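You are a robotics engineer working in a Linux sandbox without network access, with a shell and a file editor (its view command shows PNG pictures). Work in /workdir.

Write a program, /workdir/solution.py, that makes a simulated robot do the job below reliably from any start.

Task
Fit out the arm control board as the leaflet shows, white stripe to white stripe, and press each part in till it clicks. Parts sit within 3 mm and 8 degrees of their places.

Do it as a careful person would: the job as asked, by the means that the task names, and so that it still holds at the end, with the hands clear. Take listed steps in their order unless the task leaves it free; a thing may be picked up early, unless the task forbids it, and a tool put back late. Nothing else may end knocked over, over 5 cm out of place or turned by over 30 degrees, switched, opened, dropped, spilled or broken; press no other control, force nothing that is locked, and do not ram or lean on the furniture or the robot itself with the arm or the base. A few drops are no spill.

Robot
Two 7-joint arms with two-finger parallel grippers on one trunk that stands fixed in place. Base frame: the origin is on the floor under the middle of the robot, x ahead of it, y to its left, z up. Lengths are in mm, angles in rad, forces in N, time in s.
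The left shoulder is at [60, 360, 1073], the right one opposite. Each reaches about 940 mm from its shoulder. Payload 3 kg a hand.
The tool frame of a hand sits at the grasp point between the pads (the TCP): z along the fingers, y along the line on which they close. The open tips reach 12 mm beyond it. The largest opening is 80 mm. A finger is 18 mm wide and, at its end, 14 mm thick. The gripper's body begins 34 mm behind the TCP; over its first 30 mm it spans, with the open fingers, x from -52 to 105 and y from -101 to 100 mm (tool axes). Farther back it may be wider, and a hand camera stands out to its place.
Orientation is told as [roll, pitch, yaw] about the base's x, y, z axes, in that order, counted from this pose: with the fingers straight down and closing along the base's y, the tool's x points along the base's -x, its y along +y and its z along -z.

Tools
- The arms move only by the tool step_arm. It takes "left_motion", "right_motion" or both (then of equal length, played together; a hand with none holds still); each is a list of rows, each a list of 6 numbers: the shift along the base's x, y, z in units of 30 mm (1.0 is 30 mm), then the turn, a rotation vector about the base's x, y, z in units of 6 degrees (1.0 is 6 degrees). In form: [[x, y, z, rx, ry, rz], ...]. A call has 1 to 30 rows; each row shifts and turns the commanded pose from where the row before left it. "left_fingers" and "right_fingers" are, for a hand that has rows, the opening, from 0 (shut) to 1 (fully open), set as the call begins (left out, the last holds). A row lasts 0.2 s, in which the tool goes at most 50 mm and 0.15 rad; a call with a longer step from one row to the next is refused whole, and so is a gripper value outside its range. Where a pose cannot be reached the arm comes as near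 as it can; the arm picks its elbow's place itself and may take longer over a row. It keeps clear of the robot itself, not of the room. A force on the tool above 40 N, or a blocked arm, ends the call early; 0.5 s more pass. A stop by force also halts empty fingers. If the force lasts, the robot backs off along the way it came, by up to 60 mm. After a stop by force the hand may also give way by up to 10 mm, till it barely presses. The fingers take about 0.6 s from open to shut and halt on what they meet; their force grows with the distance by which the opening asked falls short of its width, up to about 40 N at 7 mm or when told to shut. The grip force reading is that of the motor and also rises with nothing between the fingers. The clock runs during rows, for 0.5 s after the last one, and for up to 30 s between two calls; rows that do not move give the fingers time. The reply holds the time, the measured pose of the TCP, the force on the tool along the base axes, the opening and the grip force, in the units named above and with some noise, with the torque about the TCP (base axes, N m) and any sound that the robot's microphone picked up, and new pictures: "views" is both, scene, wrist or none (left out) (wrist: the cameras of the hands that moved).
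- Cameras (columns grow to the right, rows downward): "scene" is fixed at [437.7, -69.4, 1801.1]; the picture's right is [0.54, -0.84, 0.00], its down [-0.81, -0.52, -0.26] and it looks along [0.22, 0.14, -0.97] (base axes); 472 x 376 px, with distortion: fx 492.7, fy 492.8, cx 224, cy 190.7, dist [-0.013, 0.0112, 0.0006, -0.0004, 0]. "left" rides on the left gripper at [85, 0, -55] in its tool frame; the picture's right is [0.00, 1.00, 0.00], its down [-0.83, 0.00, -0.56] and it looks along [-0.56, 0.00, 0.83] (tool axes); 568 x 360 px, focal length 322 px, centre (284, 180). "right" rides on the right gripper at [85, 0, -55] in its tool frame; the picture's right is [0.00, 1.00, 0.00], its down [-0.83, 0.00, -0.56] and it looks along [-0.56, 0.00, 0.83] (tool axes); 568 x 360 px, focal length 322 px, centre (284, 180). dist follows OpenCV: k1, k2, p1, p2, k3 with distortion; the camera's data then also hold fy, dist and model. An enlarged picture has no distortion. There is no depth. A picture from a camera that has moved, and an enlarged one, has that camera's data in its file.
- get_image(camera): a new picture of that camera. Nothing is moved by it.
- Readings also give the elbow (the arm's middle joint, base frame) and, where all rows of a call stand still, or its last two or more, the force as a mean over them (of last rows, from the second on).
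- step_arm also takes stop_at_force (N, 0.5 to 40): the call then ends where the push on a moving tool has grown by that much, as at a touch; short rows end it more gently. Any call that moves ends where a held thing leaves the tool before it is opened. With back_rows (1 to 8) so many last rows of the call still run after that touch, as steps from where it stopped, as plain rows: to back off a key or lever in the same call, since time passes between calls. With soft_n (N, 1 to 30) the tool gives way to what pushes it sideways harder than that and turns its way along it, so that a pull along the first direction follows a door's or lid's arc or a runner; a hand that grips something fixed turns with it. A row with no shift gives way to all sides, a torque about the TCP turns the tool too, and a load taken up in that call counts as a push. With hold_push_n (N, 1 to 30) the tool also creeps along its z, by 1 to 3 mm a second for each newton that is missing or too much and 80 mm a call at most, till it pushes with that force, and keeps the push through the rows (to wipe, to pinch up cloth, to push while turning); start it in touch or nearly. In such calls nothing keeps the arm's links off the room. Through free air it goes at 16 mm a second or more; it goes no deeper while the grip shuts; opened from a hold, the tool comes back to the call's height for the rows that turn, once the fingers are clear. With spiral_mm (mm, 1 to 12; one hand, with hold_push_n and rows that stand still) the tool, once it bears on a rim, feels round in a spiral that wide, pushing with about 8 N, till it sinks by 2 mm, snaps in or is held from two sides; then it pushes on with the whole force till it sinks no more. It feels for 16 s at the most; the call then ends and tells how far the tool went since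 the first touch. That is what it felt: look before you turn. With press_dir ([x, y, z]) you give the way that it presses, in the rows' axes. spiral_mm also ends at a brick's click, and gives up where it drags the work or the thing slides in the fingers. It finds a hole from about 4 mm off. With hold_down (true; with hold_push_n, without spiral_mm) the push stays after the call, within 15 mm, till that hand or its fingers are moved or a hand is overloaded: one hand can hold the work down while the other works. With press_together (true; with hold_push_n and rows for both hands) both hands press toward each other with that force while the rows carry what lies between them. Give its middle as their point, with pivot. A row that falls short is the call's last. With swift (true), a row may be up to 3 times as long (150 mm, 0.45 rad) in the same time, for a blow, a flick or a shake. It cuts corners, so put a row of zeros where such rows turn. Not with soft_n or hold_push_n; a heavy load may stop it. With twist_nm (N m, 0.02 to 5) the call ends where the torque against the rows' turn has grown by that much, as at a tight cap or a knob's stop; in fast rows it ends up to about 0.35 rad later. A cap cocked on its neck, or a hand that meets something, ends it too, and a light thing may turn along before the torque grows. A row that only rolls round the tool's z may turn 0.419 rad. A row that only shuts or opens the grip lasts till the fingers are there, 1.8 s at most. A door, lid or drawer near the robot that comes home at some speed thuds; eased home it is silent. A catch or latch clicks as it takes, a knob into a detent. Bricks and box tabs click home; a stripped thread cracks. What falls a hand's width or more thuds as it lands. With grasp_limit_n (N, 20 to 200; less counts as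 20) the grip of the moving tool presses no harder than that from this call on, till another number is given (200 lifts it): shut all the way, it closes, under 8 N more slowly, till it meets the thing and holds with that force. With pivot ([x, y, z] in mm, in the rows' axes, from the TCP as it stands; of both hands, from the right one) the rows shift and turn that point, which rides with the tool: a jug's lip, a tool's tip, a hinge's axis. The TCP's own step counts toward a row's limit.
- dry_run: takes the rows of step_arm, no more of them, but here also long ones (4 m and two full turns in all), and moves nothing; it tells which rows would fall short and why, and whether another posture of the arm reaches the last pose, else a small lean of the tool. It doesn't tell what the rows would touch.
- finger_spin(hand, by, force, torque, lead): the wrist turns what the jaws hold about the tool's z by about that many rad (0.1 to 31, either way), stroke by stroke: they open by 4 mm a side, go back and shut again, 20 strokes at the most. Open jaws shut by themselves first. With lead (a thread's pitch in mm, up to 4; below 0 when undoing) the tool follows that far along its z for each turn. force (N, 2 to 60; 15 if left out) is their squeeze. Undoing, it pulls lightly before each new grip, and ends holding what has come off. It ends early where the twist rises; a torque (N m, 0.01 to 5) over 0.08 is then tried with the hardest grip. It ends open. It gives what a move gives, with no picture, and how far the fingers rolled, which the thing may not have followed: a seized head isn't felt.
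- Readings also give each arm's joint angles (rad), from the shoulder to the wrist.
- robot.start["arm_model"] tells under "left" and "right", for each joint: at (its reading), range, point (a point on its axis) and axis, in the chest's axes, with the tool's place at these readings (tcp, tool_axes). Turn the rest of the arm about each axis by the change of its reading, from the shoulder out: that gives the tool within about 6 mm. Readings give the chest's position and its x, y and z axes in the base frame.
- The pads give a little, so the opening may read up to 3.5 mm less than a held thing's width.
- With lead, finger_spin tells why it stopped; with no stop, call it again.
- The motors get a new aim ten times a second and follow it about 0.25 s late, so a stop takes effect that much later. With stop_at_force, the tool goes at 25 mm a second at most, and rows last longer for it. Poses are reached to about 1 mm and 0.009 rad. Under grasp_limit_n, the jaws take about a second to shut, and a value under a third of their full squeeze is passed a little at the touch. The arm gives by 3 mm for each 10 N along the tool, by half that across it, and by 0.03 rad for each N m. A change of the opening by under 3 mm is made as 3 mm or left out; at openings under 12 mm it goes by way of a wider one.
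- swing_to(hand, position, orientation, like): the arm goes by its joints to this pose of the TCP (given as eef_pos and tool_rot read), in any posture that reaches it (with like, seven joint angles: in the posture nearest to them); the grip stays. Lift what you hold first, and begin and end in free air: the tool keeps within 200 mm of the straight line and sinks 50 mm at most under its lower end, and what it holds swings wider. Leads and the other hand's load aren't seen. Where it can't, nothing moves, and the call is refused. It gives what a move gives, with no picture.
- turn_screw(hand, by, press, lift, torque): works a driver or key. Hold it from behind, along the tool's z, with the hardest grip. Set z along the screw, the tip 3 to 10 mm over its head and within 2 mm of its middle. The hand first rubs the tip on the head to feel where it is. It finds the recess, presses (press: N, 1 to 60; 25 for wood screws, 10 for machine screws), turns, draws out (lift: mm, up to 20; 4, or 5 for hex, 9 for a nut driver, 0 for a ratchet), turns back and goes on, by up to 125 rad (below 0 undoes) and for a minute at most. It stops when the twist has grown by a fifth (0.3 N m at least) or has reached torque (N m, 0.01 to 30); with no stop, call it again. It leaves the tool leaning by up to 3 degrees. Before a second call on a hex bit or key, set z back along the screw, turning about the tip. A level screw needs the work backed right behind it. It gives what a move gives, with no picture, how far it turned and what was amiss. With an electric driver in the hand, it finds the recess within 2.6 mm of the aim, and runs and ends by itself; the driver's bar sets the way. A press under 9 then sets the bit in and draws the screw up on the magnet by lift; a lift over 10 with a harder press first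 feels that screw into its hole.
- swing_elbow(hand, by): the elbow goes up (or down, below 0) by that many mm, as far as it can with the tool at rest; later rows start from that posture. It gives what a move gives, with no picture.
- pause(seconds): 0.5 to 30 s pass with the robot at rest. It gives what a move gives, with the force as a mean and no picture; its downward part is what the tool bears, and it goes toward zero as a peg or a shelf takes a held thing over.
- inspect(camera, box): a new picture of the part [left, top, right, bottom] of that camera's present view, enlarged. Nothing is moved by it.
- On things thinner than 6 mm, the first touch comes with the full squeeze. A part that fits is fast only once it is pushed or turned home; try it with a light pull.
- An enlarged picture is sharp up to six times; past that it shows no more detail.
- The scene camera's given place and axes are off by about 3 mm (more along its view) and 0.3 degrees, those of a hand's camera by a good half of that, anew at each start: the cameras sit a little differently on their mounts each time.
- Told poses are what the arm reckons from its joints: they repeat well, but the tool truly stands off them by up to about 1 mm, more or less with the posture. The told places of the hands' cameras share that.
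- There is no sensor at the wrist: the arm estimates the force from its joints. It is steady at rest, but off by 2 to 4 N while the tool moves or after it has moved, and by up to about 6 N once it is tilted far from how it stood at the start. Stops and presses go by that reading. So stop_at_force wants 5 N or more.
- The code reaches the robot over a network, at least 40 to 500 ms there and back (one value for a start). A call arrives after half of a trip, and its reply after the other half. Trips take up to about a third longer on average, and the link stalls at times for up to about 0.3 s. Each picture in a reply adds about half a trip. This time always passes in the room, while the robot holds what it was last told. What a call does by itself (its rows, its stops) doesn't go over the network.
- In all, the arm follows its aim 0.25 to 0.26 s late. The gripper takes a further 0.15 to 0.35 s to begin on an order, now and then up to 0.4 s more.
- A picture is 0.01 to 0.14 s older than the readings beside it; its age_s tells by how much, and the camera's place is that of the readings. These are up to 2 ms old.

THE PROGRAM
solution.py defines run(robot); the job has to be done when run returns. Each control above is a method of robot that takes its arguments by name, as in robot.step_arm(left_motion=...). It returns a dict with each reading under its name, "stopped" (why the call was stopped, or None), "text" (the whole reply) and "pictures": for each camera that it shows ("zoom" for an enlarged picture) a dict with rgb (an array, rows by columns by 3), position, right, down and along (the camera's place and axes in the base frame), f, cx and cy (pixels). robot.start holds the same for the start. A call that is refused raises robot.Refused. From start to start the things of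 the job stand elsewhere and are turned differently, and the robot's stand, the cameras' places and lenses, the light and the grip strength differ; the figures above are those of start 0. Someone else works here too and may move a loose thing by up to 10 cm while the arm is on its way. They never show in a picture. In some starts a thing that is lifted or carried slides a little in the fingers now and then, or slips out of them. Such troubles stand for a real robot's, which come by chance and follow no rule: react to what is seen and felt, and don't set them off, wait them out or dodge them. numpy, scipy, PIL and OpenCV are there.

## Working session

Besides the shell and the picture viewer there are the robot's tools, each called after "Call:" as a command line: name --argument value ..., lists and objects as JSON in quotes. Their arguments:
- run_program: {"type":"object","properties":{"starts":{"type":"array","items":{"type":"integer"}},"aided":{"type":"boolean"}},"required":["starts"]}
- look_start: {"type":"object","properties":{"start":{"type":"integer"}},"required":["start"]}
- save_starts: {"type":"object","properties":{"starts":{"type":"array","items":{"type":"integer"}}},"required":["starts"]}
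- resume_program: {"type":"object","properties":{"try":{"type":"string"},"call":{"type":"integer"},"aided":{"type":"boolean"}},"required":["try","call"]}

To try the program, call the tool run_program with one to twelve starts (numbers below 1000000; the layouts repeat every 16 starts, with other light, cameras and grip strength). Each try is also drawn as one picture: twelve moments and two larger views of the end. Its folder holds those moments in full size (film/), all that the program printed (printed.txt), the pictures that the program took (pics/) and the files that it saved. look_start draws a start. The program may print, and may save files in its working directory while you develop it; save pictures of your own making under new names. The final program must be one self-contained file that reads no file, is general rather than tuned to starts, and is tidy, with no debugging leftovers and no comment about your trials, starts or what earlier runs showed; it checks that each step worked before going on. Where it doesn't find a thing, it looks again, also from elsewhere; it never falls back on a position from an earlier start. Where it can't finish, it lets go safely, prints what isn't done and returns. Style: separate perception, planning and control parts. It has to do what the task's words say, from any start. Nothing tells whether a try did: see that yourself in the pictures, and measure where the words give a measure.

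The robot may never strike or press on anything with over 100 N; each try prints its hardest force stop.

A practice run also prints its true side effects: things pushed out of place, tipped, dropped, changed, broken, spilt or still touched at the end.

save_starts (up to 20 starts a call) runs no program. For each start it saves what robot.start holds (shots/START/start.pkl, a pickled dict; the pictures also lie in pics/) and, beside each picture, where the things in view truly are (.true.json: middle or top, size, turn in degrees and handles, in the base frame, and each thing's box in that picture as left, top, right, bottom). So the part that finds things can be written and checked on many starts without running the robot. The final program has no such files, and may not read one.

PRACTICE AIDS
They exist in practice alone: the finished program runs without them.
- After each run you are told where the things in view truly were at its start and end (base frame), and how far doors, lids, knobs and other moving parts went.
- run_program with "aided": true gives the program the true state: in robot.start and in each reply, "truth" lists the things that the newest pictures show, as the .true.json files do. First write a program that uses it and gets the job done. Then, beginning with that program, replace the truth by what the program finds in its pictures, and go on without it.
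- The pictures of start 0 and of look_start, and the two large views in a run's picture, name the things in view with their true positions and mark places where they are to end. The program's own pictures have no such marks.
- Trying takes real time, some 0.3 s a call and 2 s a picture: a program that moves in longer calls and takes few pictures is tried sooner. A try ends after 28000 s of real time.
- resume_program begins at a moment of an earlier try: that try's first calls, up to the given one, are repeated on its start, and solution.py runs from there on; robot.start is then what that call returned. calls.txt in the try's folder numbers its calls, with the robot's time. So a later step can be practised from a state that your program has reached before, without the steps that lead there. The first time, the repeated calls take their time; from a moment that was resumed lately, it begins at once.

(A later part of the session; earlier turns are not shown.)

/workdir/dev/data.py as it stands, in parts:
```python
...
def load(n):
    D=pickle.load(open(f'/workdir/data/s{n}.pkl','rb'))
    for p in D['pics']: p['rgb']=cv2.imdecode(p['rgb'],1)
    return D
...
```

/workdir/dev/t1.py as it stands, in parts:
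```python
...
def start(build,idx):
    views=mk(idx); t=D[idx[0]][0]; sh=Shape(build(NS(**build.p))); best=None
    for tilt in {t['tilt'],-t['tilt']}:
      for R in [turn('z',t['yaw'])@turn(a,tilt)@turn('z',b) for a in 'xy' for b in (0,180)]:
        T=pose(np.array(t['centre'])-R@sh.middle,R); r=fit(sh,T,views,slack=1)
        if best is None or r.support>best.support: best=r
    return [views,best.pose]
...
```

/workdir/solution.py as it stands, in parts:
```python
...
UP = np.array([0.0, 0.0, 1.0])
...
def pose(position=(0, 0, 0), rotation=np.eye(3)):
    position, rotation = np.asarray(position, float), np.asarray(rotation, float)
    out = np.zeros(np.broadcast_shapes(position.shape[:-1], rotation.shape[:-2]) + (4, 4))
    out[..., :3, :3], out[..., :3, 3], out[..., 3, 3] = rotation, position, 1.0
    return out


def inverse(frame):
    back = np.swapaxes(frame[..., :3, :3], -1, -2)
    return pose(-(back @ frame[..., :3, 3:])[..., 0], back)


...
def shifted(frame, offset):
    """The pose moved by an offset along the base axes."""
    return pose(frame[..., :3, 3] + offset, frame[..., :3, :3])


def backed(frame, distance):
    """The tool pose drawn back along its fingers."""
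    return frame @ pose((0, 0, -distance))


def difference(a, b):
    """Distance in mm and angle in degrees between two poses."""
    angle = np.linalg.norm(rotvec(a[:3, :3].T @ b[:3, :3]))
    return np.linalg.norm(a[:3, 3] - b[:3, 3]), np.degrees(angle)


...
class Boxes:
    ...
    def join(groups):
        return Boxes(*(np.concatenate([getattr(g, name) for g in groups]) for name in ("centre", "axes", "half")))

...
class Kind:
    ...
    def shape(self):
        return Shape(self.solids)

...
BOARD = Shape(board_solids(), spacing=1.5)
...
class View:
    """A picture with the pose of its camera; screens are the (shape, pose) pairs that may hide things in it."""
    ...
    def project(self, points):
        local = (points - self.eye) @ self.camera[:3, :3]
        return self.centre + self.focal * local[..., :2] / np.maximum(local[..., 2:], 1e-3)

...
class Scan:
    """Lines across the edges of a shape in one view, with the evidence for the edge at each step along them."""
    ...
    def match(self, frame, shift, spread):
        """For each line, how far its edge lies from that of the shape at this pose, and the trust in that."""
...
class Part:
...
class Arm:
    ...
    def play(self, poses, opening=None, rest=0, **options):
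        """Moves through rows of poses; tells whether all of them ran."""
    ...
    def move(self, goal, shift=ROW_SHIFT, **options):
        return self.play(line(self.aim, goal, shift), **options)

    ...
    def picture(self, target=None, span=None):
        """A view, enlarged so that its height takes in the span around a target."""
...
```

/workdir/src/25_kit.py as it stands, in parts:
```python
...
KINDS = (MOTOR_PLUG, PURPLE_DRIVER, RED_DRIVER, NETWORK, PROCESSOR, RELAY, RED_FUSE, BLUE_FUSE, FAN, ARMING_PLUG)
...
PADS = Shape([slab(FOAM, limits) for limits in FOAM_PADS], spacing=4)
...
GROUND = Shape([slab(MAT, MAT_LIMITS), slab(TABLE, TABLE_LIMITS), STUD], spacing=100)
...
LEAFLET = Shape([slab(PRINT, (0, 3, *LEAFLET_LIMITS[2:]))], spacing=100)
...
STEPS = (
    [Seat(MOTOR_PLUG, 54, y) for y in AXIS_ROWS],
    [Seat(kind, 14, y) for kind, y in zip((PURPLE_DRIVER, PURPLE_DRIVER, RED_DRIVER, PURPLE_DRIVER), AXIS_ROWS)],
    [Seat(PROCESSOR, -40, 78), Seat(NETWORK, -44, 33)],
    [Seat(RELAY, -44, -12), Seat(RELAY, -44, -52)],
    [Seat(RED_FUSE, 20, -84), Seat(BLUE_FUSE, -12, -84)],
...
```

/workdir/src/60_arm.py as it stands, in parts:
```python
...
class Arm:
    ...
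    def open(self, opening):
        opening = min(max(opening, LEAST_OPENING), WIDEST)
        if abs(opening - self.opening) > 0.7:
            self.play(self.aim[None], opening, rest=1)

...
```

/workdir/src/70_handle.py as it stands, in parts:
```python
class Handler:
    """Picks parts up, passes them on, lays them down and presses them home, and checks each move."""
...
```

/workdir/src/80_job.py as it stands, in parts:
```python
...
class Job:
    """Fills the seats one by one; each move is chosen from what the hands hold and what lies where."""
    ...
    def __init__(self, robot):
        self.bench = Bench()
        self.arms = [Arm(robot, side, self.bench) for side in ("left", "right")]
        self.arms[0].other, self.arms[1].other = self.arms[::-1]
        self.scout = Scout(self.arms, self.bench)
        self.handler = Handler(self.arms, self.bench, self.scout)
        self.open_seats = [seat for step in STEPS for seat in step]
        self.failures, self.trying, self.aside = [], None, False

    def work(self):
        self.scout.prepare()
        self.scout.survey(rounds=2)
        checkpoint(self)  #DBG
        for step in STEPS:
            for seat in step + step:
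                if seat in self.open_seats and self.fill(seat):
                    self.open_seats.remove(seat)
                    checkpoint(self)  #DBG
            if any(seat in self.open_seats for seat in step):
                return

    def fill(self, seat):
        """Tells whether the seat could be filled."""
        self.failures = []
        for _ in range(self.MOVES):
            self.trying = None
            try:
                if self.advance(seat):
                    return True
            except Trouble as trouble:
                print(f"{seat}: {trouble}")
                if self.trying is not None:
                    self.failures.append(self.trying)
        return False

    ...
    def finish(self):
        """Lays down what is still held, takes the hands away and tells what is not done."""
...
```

```bash
cd /workdir; df -h . | tail -1; du -sh runs data; cat > dev/tail.py <<'EOF'


# ---- development wrapper ----
import time as _time, pickle as _pickle, os as _os, io as _io, traceback as _tb, re as _re
np.set_printoptions(precision=1, suppress=True, linewidth=200)
_S = dict(n=0, t0=_time.time(), truth=None, shown=0, tt=0.0, calltime=0.0)
def say(*a):
    print(f"[{_S['n']} {_time.time()-_S['t0']:.0f}s]", *(f'{x:.2f}' if isinstance(x, (float, np.floating)) else x for x in a), flush=True)
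def _truth_off(part):
    T = [t for t in _S['truth'] or [] if max(t['size']) < 100]
    if not T: return ''
    t = min(T, key=lambda t: np.linalg.norm(t['centre'] - part.middle))
    return f"| true {t['name'][:8]} {part.middle - t['centre']} tilt {np.degrees(np.arccos(part.pose[2,2].clip(-1,1))):.0f}/{t.get('tilt')}"
def show(tag, part, views, point, before=None):
    _S['shown'] += 1; ims = []
    for v in views:
        im = v.rgb[..., ::-1].copy()
        if part is not None:
            s = Scan(v, part.kind.shape, part.pose, .7, 4000)
            if len(s.index):
                t = s.match(part.pose, np.zeros(3), 1.5 * s.step)[2]
                for (u, w), q in zip(v.project(s.points), t):
                    if 0 <= u < im.shape[1] and 0 <= w < im.shape[0]: cv2.circle(im, (int(u*16), int(w*16)), 10, (0,255,255) if q > .4 else (0,0,255), -1, cv2.LINE_8, 4)
        ims.append(im)
    _os.makedirs('dbg', exist_ok=True); cv2.imwrite(f"dbg/{_S['n']:04d}_{tag}.jpg", np.hstack(ims), [cv2.IMWRITE_JPEG_QUALITY, 85])
    if part is None: return say(tag, 'none at', point)
    d = '' if before is None else f'moved {part.middle - before.middle} {difference(part.pose, before.pose)[1]:.0f}deg'
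    say(tag, len(views), part.kind.name[:10], part.middle, f'sc {part.score:.0f} sup {part.support:.2f} like {part.likeness:.2f} riv {part.rival:.2f}', d, _truth_off(part))
_NAMED = {**{'k%d' % i: k for i, k in enumerate(KINDS)}, **{'s%d' % i: s for i, s in enumerate(sum(STEPS, []))}, 'BOARD': BOARD, 'PADS': PADS, 'GROUND': GROUND, 'LEAFLET': LEAFLET}
_SAVED = {}
class _P(_pickle.Pickler):
    def persistent_id(s, o):
        for n, x in _NAMED.items():
            if o is x: return n
        if isinstance(o, _Robot): return 'robot'
        if isinstance(o, View):
            if id(o) not in _SAVED:
                name = _os.path.abspath(f'ck/v{len(_SAVED)}.pkl'); _SAVED[id(o)] = (name, o)
                _pickle.dump(dict(rgb=cv2.imencode('.png', o.rgb)[1], f=o.focal, cx=o.centre[0]+.5, cy=o.centre[1]+.5, camera=o.camera, gains=o.gains, screens=[(next((n for n, x in _NAMED.items() if sh is x or sh is getattr(x, 'shape', None)), None), fr) for sh, fr in o.screens], ground=[fr for _, fr in o.ground]), open(name, 'wb'))
            return 'view:' + _SAVED[id(o)][0]
        if isinstance(o, type) and globals().get(o.__name__) is o: return 'cls:' + o.__name__
class _U(_pickle.Unpickler):
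    def persistent_load(s, n):
        if n == 'robot': return _S.get('robot')
        if n.startswith('cls:'): return globals()[n[4:]]
        if n.startswith('view:'):
            d = _pickle.load(open(n[5:], 'rb')); d['rgb'] = cv2.imdecode(d['rgb'], 1)
            return View(d, d['camera'], d['gains'], [(getattr(_NAMED[k], 'shape', _NAMED[k]), fr) for k, fr in d['screens'] if k], [(GROUND, fr) for fr in d['ground']])
        return _NAMED[n]
def _plain(o, skip=()): return {k: v for k, v in vars(o).items() if k not in skip}
def checkpoint(job):
    _os.makedirs('ck', exist_ok=True)
    pp = lambda p: p and dict(vars(p))
    st = dict(board=job.bench.board, leaflet=job.bench.leaflet, loose=[pp(p) for p in job.bench.loose], fitted=[pp(p) for p in job.bench.fitted],
              arms=[dict(_plain(a, ('robot', 'bench', 'other', 'chain', 'held', 'lens', 'reading')), held=pp(a.held)) for a in job.arms],
              reading={k: v for k, v in job.arms[0].reading.items() if k != 'pictures'}, job=_plain(job, ('bench', 'arms', 'scout', 'handler')), start=_S['start'], n=_S['n'])
    with open(f"ck/{_S['n']}.pkl", 'wb') as f: _P(f).dump(st)
def restore(path, robot):
    st = _U(open(path, 'rb')).load(); robot.start = _S['start'] = st['start']; job = Job(robot); b = job.bench
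    b.board, b.leaflet, b.loose, b.fitted = st['board'], st['leaflet'], [Part(**p) for p in st['loose']], [Part(**p) for p in st['fitted']]
    for a, d in zip(job.arms, st['arms']): vars(a).update(d); a.held = d['held'] and Part(**d['held']); a.reading = st['reading']
    vars(job).update(st['job']); _S['n'] = 0; say('restored', path)
    return job
class _Robot:
    def __init__(s, r): s.r = r; s.start = r.start; s.Refused = r.Refused
    def __getattr__(s, n):
        def f(**k):
            t = _time.time(); r = getattr(s.r, n)(**k); _S['n'] += 1; _S['calltime'] += _time.time() - t
            if r.get('truth'): _S['truth'] = r['truth']
            odd = [l for l in r['text'].split('\n') if l and not _re.match(r'(time_s|left_|right_|chest|truth)', l)] if n == 'step_arm' else []
            if r['stopped'] or odd: say('  >>', r['stopped'], '|', ' / '.join(odd)[:300])
            return r
        return f
_run = run
def run(robot):
    robot = _S['robot'] = _Robot(robot); _S['t0'] = _time.time()
    if 'arm_model' in robot.start:
        _S['start'] = dict(robot.start, pictures={k: dict(p, rgb=np.zeros(p['rgb'].shape[:2] + (0,))) for k, p in robot.start['pictures'].items()})
    try:
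        if RESUME:
            job = restore(RESUME, robot); job.scout.prepare = lambda: None; sv = job.scout.survey
            job.scout.survey = lambda *a, **k: None if k.get('rounds') == 2 and not a else sv(*a, **k)
            try: job.work()
            except Trouble as t: print('Stopped', t)
            job.finish()
        else: _run(robot)
    except SystemExit: pass
    except Exception: _tb.print_exc(file=__import__('sys').stdout)
    say('END calltime', _S['calltime'], 'cpu', _time.process_time())
EOF
cat > dev/build.py <<'EOF'
import sys,glob
src=''.join(open(f).read() for f in sorted(glob.glob('/workdir/src/*.py')))
if sys.argv[1]=='final':
    src=''.join(l for l in src.splitlines(True) if '#DBG' not in l)
else:
    resume=next((a for a in sys.argv[2:] if a.endswith('.pkl')),None)
    src+=open('/workdir/dev/tail.py').read()+f'\nRESUME={resume and "/workdir/"+resume!r}\n'+''.join(open('/workdir/dev/'+a).read() for a in sys.argv[2:] if a.endswith('.py'))
compile(src,'solution.py','exec'); open('/workdir/solution.py','w').write(src); print(len(src.splitlines()),'lines')
EOF
cat > dev/x1.py <<'EOF'
def _press(self, arm, seat, home):
    goal = home @ inverse(arm.held.pose); f0 = arm.force; a0 = arm.aim
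    for k in range(1, 24):
        arm.play(shifted(a0, -UP * k)[None], rest=2)
        say('   push', k, (arm.tool - goal)[:3, 3], arm.force - f0, f'{arm.opening:.1f}')
        if (arm.force - f0)[2] > 30 or arm.reading['stopped']: break
    arm.play(shifted(arm.tool, 0*UP)[None], rest=2)
    arm.held = None; arm.open(arm.opening + 6); arm.move(backed(arm.aim, 45), 8)
    self.bench.fitted.append(Part(seat.kind, home)); v = arm.picture(home[:3, 3], 70)
    say([t for t in _S['truth'] if np.linalg.norm(t['centre'] - home[:3, 3]) < 20])
    if len(self.bench.fitted) >= 2: raise SystemExit
    return True
Handler.press = _press
EOF
python - <<'EOF'
def sub(path, old, new, count=1):
    s=open(path).read(); assert old in s, (path, old); open(path,'w').write(s.replace(old,new,count))
sub('/workdir/src/80_job.py','''        checkpoint(self)  #DBG
        for step''','''        for step''')
sub('/workdir/src/80_job.py','''                    checkpoint(self)  #DBG
''','')
sub('/workdir/src/80_job.py','''            self.trying = None
''','''            self.trying = None
            checkpoint(self)  #DBG
''')
EOF
python dev/build.py dev x1.py
```

```text
/dev/vda        252G  3.0G   79G   4% /
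982M	runs
415M	data
2369 lines
```

Call:
run_program --starts '[0]' --aided true

```text
start 0: the program ran to its end; ended at 394 s after 235 calls; force stops 0; side effects: none; picture: runs/016_start0/film.png
truly, at the start (base frame, mm): stepper driver middle [587.0, 150.0, 750.0], turned -78.0 degrees; motor plug middle [506.0, 241.0, 747.0], turned -32.0 degrees; stepper driver middle [474.0, 180.0, 750.0], turned -15.0 degrees; motor plug middle [823.0, 209.0, 747.0], turned -44.0 degrees; stepper driver middle [797.0, 148.0, 750.0], turned 91.0 degrees; motor plug middle [671.0, 308.0, 747.0], turned -6.0 degrees; stepper driver middle [584.0, 332.0, 750.0], turned -111.0 degrees; motor plug middle [482.0, 74.0, 747.0], turned -88.0 degrees; arming plug middle [833.0, -234.0, 747.0], turned -102.0 degrees; blade fuse middle [566.0, 84.0, 744.0], turned -167.0 degrees; blade fuse middle [550.0, -71.0, 744.0], turned 11.0 degrees; plug-in relay middle [507.0, 35.0, 754.0], turned -89.0 degrees; plug-in relay middle [531.0, 135.0, 750.0], turned 137.0 degrees; processor module middle [498.0, -70.0, 750.0], turned -78.0 degrees; network module middle [609.0, -256.0, 750.0], turned 99.0 degrees; cooling fan middle [490.0, 330.0, 762.0], turned 156.0 degrees
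truly, at the end (base frame, mm): stepper driver middle [587.0, 150.0, 750.0], turned -78.0 degrees; motor plug middle [506.0, 241.0, 747.0], turned -32.0 degrees; stepper driver middle [474.0, 180.0, 750.0], turned -15.0 degrees; motor plug middle [823.0, 209.0, 747.0], turned -44.0 degrees; stepper driver middle [797.0, 148.0, 750.0], turned 91.0 degrees; motor plug middle [749.0, 73.0, 773.0], turned -90.0 degrees; stepper driver middle [584.0, 332.0, 750.0], turned -111.0 degrees; motor plug middle [749.0, 113.0, 773.0], turned -90.0 degrees; arming plug middle [833.0, -234.0, 747.0], turned -102.0 degrees; blade fuse middle [566.0, 84.0, 744.0], turned -167.0 degrees; plug-in relay middle [507.0, 35.0, 754.0], turned -89.0 degrees; plug-in relay middle [531.0, 135.0, 750.0], turned 137.0 degrees; network module middle [609.0, -256.0, 750.0], turned 99.0 degrees; cooling fan middle [490.0, 330.0, 762.0], turned 156.0 degrees; leaflet middle [965.0, 51.0, 873.0], turned -85.0 degrees; driver board middle [757.0, 505.0, 771.0], turned -90.0 degrees
urn about the tool's z of: [3.316, -2.618]
[218 367s]    push 10 [-0.   0.4  4.8] [-6.3 -3.2 11.2] 8.8
[219 368s]   >> None | right joints allow a turn about the tool's z of: [3.316, -2.618]
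[219 368s]    push 11 [-0.   0.4  4.8] [-7.3 -3.7 12.8] 8.8
[220 370s]   >> None | right joints allow a turn about the tool's z of: [3.316, -2.618]
[220 370s]    push 12 [0.1 0.3 4.7] [-8.1 -4.3 14.2] 8.8
[221 371s]   >> None | right joints allow a turn about the tool's z of: [3.316, -2.618]
[221 371s]    push 13 [0.2 0.4 4.6] [-9.1 -5.  15.7] 8.8
[222 372s]   >> None | right joints allow a turn about the tool's z of: [3.316, -2.618]
[222 372s]    push 14 [0.3 0.4 4.5] [-10.1  -5.5  17.2] 8.8
[223 373s]   >> None | right joints allow a turn about the tool's z of: [3.316, -2.618]
[223 373s]    push 15 [0.3 0.4 4.5] [-10.   -5.5  17. ] 8.8
[224 374s]   >> None | right joints allow a turn about the tool's z of: [3.316, -2.618] / heard: snap
[224 374s]    push 16 [ 0.2 -0.2 -0.1] [-5.7 -5.8 11.8] 8.8
[225 376s]   >> None | right joints allow a turn about the tool's z of: [3.316, -2.618]
[225 376s]    push 17 [ 0.2 -0.2 -0.1] [-6.7 -5.8 13.8] 8.8
[226 377s]   >> None | right joints allow a turn about the tool's z of: [3.316, -2.618]
[226 377s]    push 18 [ 0.2 -0.2 -0.1] [-7.7 -6.4 15.4] 8.8
[227 378s]   >> None | right joints allow a turn about the tool's z of: [3.316, -2.618]
[227 378s]    push 19 [ 0.2 -0.2 -0.1] [-8.7 -7.1 17.1] 8.8
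[228 379s]   >> None | right joints allow a turn about the tool's z of: [3.316, -2.618]
[228 379s]    push 20 [ 0.2 -0.2 -0.1] [-9.7 -7.7 18.6] 8.8
[229 381s]   >> None | right joints allow a turn about the tool's z of: [3.316, -2.618]
[229 381s]    push 21 [ 0.3 -0.2 -0.1] [-10.6  -8.1  20.2] 8.8
[230 382s]   >> None | right joints allow a turn about the tool's z of: [3.316, -2.618]
[230 382s]    push 22 [ 0.3 -0.2 -0.1] [-11.7  -8.7  22. ] 8.8
[231 384s]   >> None | right joints allow a turn about the tool's z of: [3.316, -2.618]
[231 384s]    push 23 [ 0.3 -0.1 -0.1] [-12.7  -9.2  23.7] 8.8
[232 385s]   >> None | right joints allow a turn about the tool's z of: [3.316, -2.618]
[233 386s]   >> None | right joints allow a turn about the tool's z of: [3.316, -2.618]
[234 388s]   >> None | right joints allow a turn about the tool's z of: [3.491, -2.618]
[235 388s] [{'name': 'motor plug', 'centre': [749.0, 73.0, 773.0], 'size': [22.0, 10.0, 21.0], 'yaw': -90.0, 'tilt': 1, 'foot_top_z': [762.0, 784.0]}]
[235 388s] END calltime 327.28 cpu 61.77
```

```bash
cd /workdir; sed -i "s/(time_s|left_|right_|chest|truth)/(time_s|left|right|chest|truth)/" dev/tail.py; grep -v '>> None | [a-z]* joints allow[^/]*$' runs/016_start0/printed.txt | grep -v 'joints allow.*/ [a-z]* joints allow[^/]*$' | sed 's/motor plug/plug/g' | cut -c1-190 | head -130
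```

```text
[5 5s] calibrate right [-1.3  1.2  1.9] 0.64
[5 5s] rough board [686.  33. 780.]
[9 10s] board [694.6  35.9 762.4] [ 0.   0.  -0.1] 0.77 [-0.1  0.2 -0.   0.1 -0.2 -0. ]
[14 16s] calibrate left [ 0.9 -0.1 -1.8] 0.62
[18 21s] board [694.8  35.3 762.3] [ 0.   0.  -0.1] 0.75 [-0.2  0.8  0.1 -0.1  0.3  0.1  0.2 -0.4 -0.1  0.1 -0.7 -0.1]
[27 30s] spot 0.92 [481.6  75.3 751.3]
[31 38s] inspect 2 plug [482.2  74.2 747.9] sc 3893 sup 0.77 like 0.90 riv 0.81  | true motor pl [0.2 0.2 0.9] tilt 90/90
[31 38s] spot 0.87 [585.4 150.  751.3]
[35 45s] inspect 2 purple ste [587.2 149.6 749.9] sc 3719 sup 0.65 like 0.75 riv 0.73  | true stepper  [ 0.2 -0.4 -0.1] tilt 97/97
[35 45s] spot 0.83 [474.5 177.9 751.3]
[39 52s] inspect 2 purple ste [474.3 179.7 750. ] sc 3992 sup 0.67 like 0.79 riv 0.66  | true stepper  [ 0.3 -0.3  0. ] tilt 97/97
[39 52s] spot 0.81 [532.3 136.8 751.3]
[43 58s] inspect 2 relay [530.8 134.6 750.6] sc 3221 sup 0.76 like 0.96 riv 0.89  | true plug-in  [-0.2 -0.4  0.6] tilt 91/90
[43 58s] spot 0.77 [567.3  87.3 751.3]
[47 63s] inspect 2 10 A fuse [566.4  83.5 745.4] sc 2517 sup 0.77 like 0.89 riv 0.36  | true blade fu [ 0.4 -0.5  1.4] tilt 91/90
[47 63s] spot 0.59 [502.1  40.3 751.3]
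[51 69s] inspect 2 relay [507.1  34.6 755.4] sc 3306 sup 0.66 like 0.83 riv 0.88  | true plug-in  [ 0.1 -0.4  1.4] tilt 123/123
[51 69s] spot 0.97 [510.8 317.2 751.3]
[55 76s] inspect 2 fan [490.9 329.9 761.8] sc 18225 sup 0.79 like 0.95 riv 0.78  | true cooling  [ 0.9 -0.1 -0.2] tilt 1/1
[59 83s] inspect 2 fan [490.9 329.9 761.8] sc 16539 sup 0.80 like 0.95 riv 0.56  | true cooling  [ 0.9 -0.1 -0.2] tilt 1/1
[59 83s] spot 0.90 [505.9 240.  751.3]
[63 90s] inspect 2 plug [506.  241.  747.5] sc 4031 sup 0.80 like 0.93 riv 0.78  | true motor pl [ 0.  -0.   0.5] tilt 90/90
[63 90s] spot 0.84 [583.2 331.6 751.3]
[67 100s] inspect 2 purple ste [584.7 331.5 750.2] sc 4009 sup 0.68 like 0.86 riv 0.74  | true stepper  [ 0.7 -0.5  0.2] tilt 97/97
[67 100s] spot 0.87 [670.6 307.4 751.3]
[71 108s] inspect 2 plug [671.4 308.1 747.5] sc 3926 sup 0.75 like 0.90 riv 0.79  | true motor pl [0.4 0.1 0.5] tilt 91/90
[71 108s] spot 0.81 [796.4 148.6 751.3]
[75 117s] inspect 2 red steppe [797.4 148.1 750.6] sc 3436 sup 0.60 like 0.72 riv 0.75  | true stepper  [0.4 0.1 0.6] tilt 97/97
[75 117s] spot 0.59 [821.8 201.7 751.3]
[79 126s] inspect 2 plug [823.  208.6 747.7] sc 3581 sup 0.75 like 0.87 riv 0.74  | true motor pl [ 0.  -0.4  0.7] tilt 90/90
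[86 133s] spot 0.47 [ 599.5 -253.4  751.3]
[90 140s] inspect 2 network mo [ 609.  -256.1  750. ] sc 4189 sup 0.71 like 0.69 riv 0.54  | true network  [-0.  -0.1 -0. ] tilt 0/0
[90 141s] spot 0.93 [498.3 -69.4 751.3]
[94 149s] inspect 2 processor  [498.5 -70.5 749.8] sc 7494 sup 0.73 like 0.86 riv 0.63  | true processo [ 0.5 -0.5 -0.2] tilt 0/0
[94 149s] spot 0.71 [551.4 -74.2 751.3]
[98 158s] inspect 2 15 A fuse [550.4 -72.2 745.1] sc 2655 sup 0.76 like 0.92 riv 0.33  | true blade fu [ 0.4 -1.2  1.1] tilt 91/90
[98 159s] spot 0.87 [ 834.9 -234.5  750.6]
[103 169s] inspect 2 arming plu [ 834.  -233.6  746.1] sc 3823 sup 0.75 like 0.95 riv 0.95  | true arming p [ 1.   0.4 -0.9] tilt 82/82
[105 175s] inspect 3 arming plu [ 833.9 -233.4  745.5] sc 5601 sup 0.71 like 0.93 riv 0.93  | true arming p [ 0.9  0.6 -1.5] tilt 82/82
[107 180s] inspect 4 arming plu [ 833.8 -233.4  745.7] sc 7440 sup 0.73 like 0.91 riv 0.93  | true arming p [ 0.8  0.6 -1.3] tilt 82/82
[107 186s] PICK right plug [482.2  74.2 747.9] cost 2.16  area 39.59 lean 0.30
[110 195s] confirm 1 plug [482.3  75.  747.5] sc 2044 sup 0.78 like 0.90 riv 0.00 moved [ 0.1  0.9 -0.4] 0deg | true motor pl [0.3 1.  0.5] tilt 89/90
[112 198s] approach left 1.23 [-1.5  1.   0.5] [0.1 0.5 1.  1.5 2. ]
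[113 199s] closed 21.10 width 22.00 [-1.2  0.5  0.2]
[115 204s] examine 1 plug [481.6  74.9 794.4] sc 865 sup 0.68 like 0.67 riv 0.50 moved [-0.6 -0.9  0.1] 0deg | true motor pl [-0.4  0.9  0.4] tilt 89/90
[115 205s] PASS right 1.03 [584.8  10.6 872.3]
[120 218s] examine 2 plug [584.5  11.  877.5] sc 1109 sup 0.62 like 0.49 riv 0.76 moved [ 0.3 -1.2  1.1] 1deg | true motor pl [-0.5 -1.   0.5] tilt 25/25
[120 218s] takes 407 [0.7] [82.1] planned 0.68 75.12
[127 227s] take left 0.10 closed 8.80 width 10.00 [-1.   2.   0.6] [4.2 2.1 0.7]
[131 234s] examine 2 plug [584.9  10.1 877.6] sc 1967 sup 0.64 like 0.71 riv 0.86 moved [ 0.  -0.6 -0.2] 0deg | true motor pl [-0.1 -0.9  0.6] tilt 25/25
[131 234s] INSERT left plug at (54, 78) on the board
[136 251s] register [-0.6  1.4 -0.2]
[136 251s] register [ 0.5 -0.2 -0.1]
[136 251s] examine 2 plug [747.9 114.4 810.3] sc 1156 sup 0.71 like 0.72 riv 0.98 moved [-0.4  0.6 -0.1] 0deg | true motor pl [-0.1  0.4  0.3] tilt 1/0
[136 251s] hover off [-0.8  1.1 27.6] 0.74
[141 259s] register [-0.6  1.3  0.1]
[141 259s] register [ 0.5 -0.2 -0.1]
[141 259s] examine 2 plug [748.7 113.3 782.8] sc 907 sup 0.71 like 0.79 riv 0.97 moved [-0.3  0.2  0. ] 0deg | true motor pl [-0.3  0.3  0.8] tilt 0/0
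[141 259s] hover off [-0.2  0.   0.1] 0.40
[142 261s]    push 1 [-0.3  0.   8.1] [0.2 0.6 0. ] 8.8
[143 262s]    push 2 [-0.3 -0.2  7.1] [0.1 0.5 0.2] 8.8
[144 264s]    push 3 [-0.3 -0.3  6.7] [0.2 0.3 1.8] 8.8
[145 265s]    push 4 [-0.1 -0.2  5.8] [-0.5  0.5  3.2] 8.8
[146 266s]    push 5 [-0.1 -0.3  5.4] [-0.7  0.5  3.8] 8.8
[147 267s]    push 6 [-0.1 -0.3  5.3] [-1.1  0.7  4.3] 8.8
[148 268s]    push 7 [-0.1 -0.4  5.3] [-2.   1.2  6.1] 8.8
[149 269s]    push 8 [-0.1 -0.5  5. ] [-2.6  1.3  7.5] 8.8
[150 270s]    push 9 [-0.1 -0.4  4.5] [-3.4  1.6  9.1] 8.8
[151 272s]    push 10 [-0.2 -0.4  4.2] [-2.6  0.  10.1] 8.8
[152 273s]    push 11 [-0.2 -0.4  4.2] [-2.7  0.1 10.1] 8.8
[153 274s]    push 12 [ 0.  -0.2  3.3] [-4.2  0.5 12.1] 8.8
[154 275s]    push 13 [ 0.  -0.4  2.6] [-6.2  2.6 13.1] 8.8
[155 276s]    push 14 [ 0.1 -0.4  2.3] [-7.   2.7 14. ] 8.8
[156 277s]   >> None | left joints allow a turn about the tool's z of: [2.618, -0.873] / heard: snap
[156 277s]    push 15 [ 0.1 -0.4 -0.3] [-5.2  2.5 11.7] 8.8
[157 279s]    push 16 [ 0.1 -0.4 -0.3] [-3.9  0.9 12.2] 8.8
[158 280s]    push 17 [ 0.1 -0.4 -0.3] [-4.7  1.3 14.1] 8.8
[159 281s]    push 18 [ 0.1 -0.4 -0.3] [-5.6  1.6 15.7] 8.8
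[160 282s]    push 19 [ 0.1 -0.4 -0.3] [-6.6  2.  17.6] 8.8
[161 284s]    push 20 [ 0.1 -0.4 -0.3] [-7.5  2.3 19.4] 8.8
[162 285s]    push 21 [ 0.2 -0.4 -0.3] [-8.4  2.8 21.3] 9.2
[163 286s]    push 22 [ 0.2 -0.4 -0.4] [-9.3  3.  23. ] 9.2
[164 288s]    push 23 [ 0.3 -0.4 -0.4] [-10.4   3.4  24.8] 9.2
[168 293s] [{'name': 'plug', 'centre': [749.0, 113.0, 773.0], 'size': [22.0, 10.0, 21.0], 'yaw': -90.0, 'tilt': 1, 'foot_top_z': [762.0, 784.0]}]
[168 295s] PICK left plug [671.4 308.1 747.5] cost 2.89  area 27.41 lean 14.38
[172 301s] confirm 1 plug [671.5 307.6 747.8] sc 1726 sup 0.72 like 0.88 riv 0.00 moved [ 0.2 -0.5  0.3] 1deg | true motor pl [ 0.5 -0.4  0.8] tilt 90/90
[176 304s] approach left 0.66 [-0.6  2.3 -1.3] [0.  0.5 1.  1.5 2. ]
[177 306s] closed 21.10 width 22.00 [-1.1  2.2 -1.4]
[179 310s] examine 1 plug [671.4 305.1 793.7] sc 783 sup 0.49 like 0.49 riv 0.74 moved [ 0.2 -2.2 -0.7] 1deg | true motor pl [ 0.4 -2.9 -0.3] tilt 89/90
[179 310s] PASS left 1.46 [584.8  10.6 872.3]
[184 323s] examine 2 plug [583.9   8.9 877.6] sc 1054 sup 0.56 like 0.55 riv 0.81 moved [-0.   0.2  0.1] 2deg | true motor pl [-0.1 -1.1  2.6] tilt 31/31
[184 323s] takes 189 [1.1] [107.8] planned 1.06 107.83
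[191 331s] take left 0.94 closed 8.80 width 10.00 [1.3 2.6 1.3] [ 3.4  0.8 -3.6]
[195 337s] examine 2 plug [584.6   9.5 874.4] sc 1625 sup 0.62 like 0.74 riv 0.88 moved [ 0.7  1.  -2.9] 2deg | true motor pl [ 0.6  0.5 -0.6] tilt 32/32
[195 337s] INSERT right plug at (54, 38) on the board
[200 348s] register [0.  0.5 0.5]
[200 348s] register [-0.9  0.7  0. ]
[200 349s] examine 2 plug [748.8  72.4 810.9] sc 1147 sup 0.56 like 0.71 riv 0.99 moved [ 0.1 -0.1  1. ] 1deg | true motor pl [-0.2 -0.6  0.9] tilt 1/0
[200 349s] hover off [ 0.1 -1.  28.3] 0.83
[208 356s] register [0.2 0.3 0.5]
[208 357s] register [-0.8  0.8  0. ]
[208 357s] examine 2 plug [748.5  73.2 782.6] sc 535 sup 0.58 like 0.71 riv 0.95 moved [ 0.   0.2 -0. ] 0deg | true motor pl [-0.5  0.2  0.6] tilt 0/0
[208 357s] hover off [-0.3 -0.  -0.1] 0.16
[209 359s]    push 1 [-0.7  0.2  7.7] [-1.4 -1.  -0.1] 8.8
[210 361s]    push 2 [-0.  -0.   7.4] [-1.4 -0.8 -0.4] 8.8
[211 361s]    push 3 [0.1 0.2 7. ] [-0.3 -0.5  1.2] 8.8
[212 362s]    push 4 [-0.   0.3  5.8] [-2.1 -0.6  3.1] 8.8
[213 363s]    push 5 [-0.   0.4  5.3] [-2.3 -0.7  3.9] 8.8
[214 364s]    push 6 [-0.   0.4  5.3] [-2.9 -1.1  4.6] 8.8
[215 365s]    push 7 [-0.1  0.2  5.2] [-3.6 -1.6  6.1] 8.8
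[216 366s]    push 8 [-0.1  0.3  4.9] [-4.1 -1.8  7.6] 8.8
[217 367s]    push 9 [-0.   0.4  4.9] [-5.4 -2.7  9.7] 8.8
[218 367s]    push 10 [-0.   0.4  4.8] [-6.3 -3.2 11.2] 8.8
[219 368s]    push 11 [-0.   0.4  4.8] [-7.3 -3.7 12.8] 8.8
[220 370s]    push 12 [0.1 0.3 4.7] [-8.1 -4.3 14.2] 8.8
[221 371s]    push 13 [0.2 0.4 4.6] [-9.1 -5.  15.7] 8.8
[222 372s]    push 14 [0.3 0.4 4.5] [-10.1  -5.5  17.2] 8.8
[223 373s]    push 15 [0.3 0.4 4.5] [-10.   -5.5  17. ] 8.8
[224 374s]   >> None | right joints allow a turn about the tool's z of: [3.316, -2.618] / heard: snap
[224 374s]    push 16 [ 0.2 -0.2 -0.1] [-5.7 -5.8 11.8] 8.8
[225 376s]    push 17 [ 0.2 -0.2 -0.1] [-6.7 -5.8 13.8] 8.8
[226 377s]    push 18 [ 0.2 -0.2 -0.1] [-7.7 -6.4 15.4] 8.8
[227 378s]    push 19 [ 0.2 -0.2 -0.1] [-8.7 -7.1 17.1] 8.8
[228 379s]    push 20 [ 0.2 -0.2 -0.1] [-9.7 -7.7 18.6] 8.8
[229 381s]    push 21 [ 0.3 -0.2 -0.1] [-10.6  -8.1  20.2] 8.8
[230 382s]    push 22 [ 0.3 -0.2 -0.1] [-11.7  -8.7  22. ] 8.8
[231 384s]    push 23 [ 0.3 -0.1 -0.1] [-12.7  -9.2  23.7] 8.8
[235 388s] [{'name': 'plug', 'centre': [749.0, 73.0, 773.0], 'size': [22.0, 10.0, 21.0], 'yaw': -90.0, 'tilt': 1, 'foot_top_z': [762.0, 784.0]}]
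[235 388s] END calltime 327.28 cpu 61.77
```

```bash
cd /workdir; cat > dev/dsheet.py <<'EOF'
import sys,glob,cv2,numpy as np
run=sys.argv[1]; ims=[]
for a in sys.argv[2:]:
    for f in sorted(glob.glob(f'/workdir/runs/{run}/dbg/{a.zfill(4) if a.isdigit() else a}*')):
        im=cv2.imread(f)
        for k in range(im.shape[1]//568):
            t=im[:,k*568:(k+1)*568][:,84:484].copy(); cv2.putText(t,f.split('/')[-1][:-4],(3,14),0,.5,(255,255,255)); ims.append(t)
cols=min(4,len(ims)); W=np.zeros(((len(ims)+cols-1)//cols*360,cols*400,3),np.uint8)
for k,i in enumerate(ims): W[k//cols*360:k//cols*360+360,k%cols*400:k%cols*400+400]=i
cv2.imwrite('/workdir/tmp/d.png',W)
EOF
python dev/dsheet.py 016_start0 115 179 120 184 195 208 141
```

```text
(no output)
```

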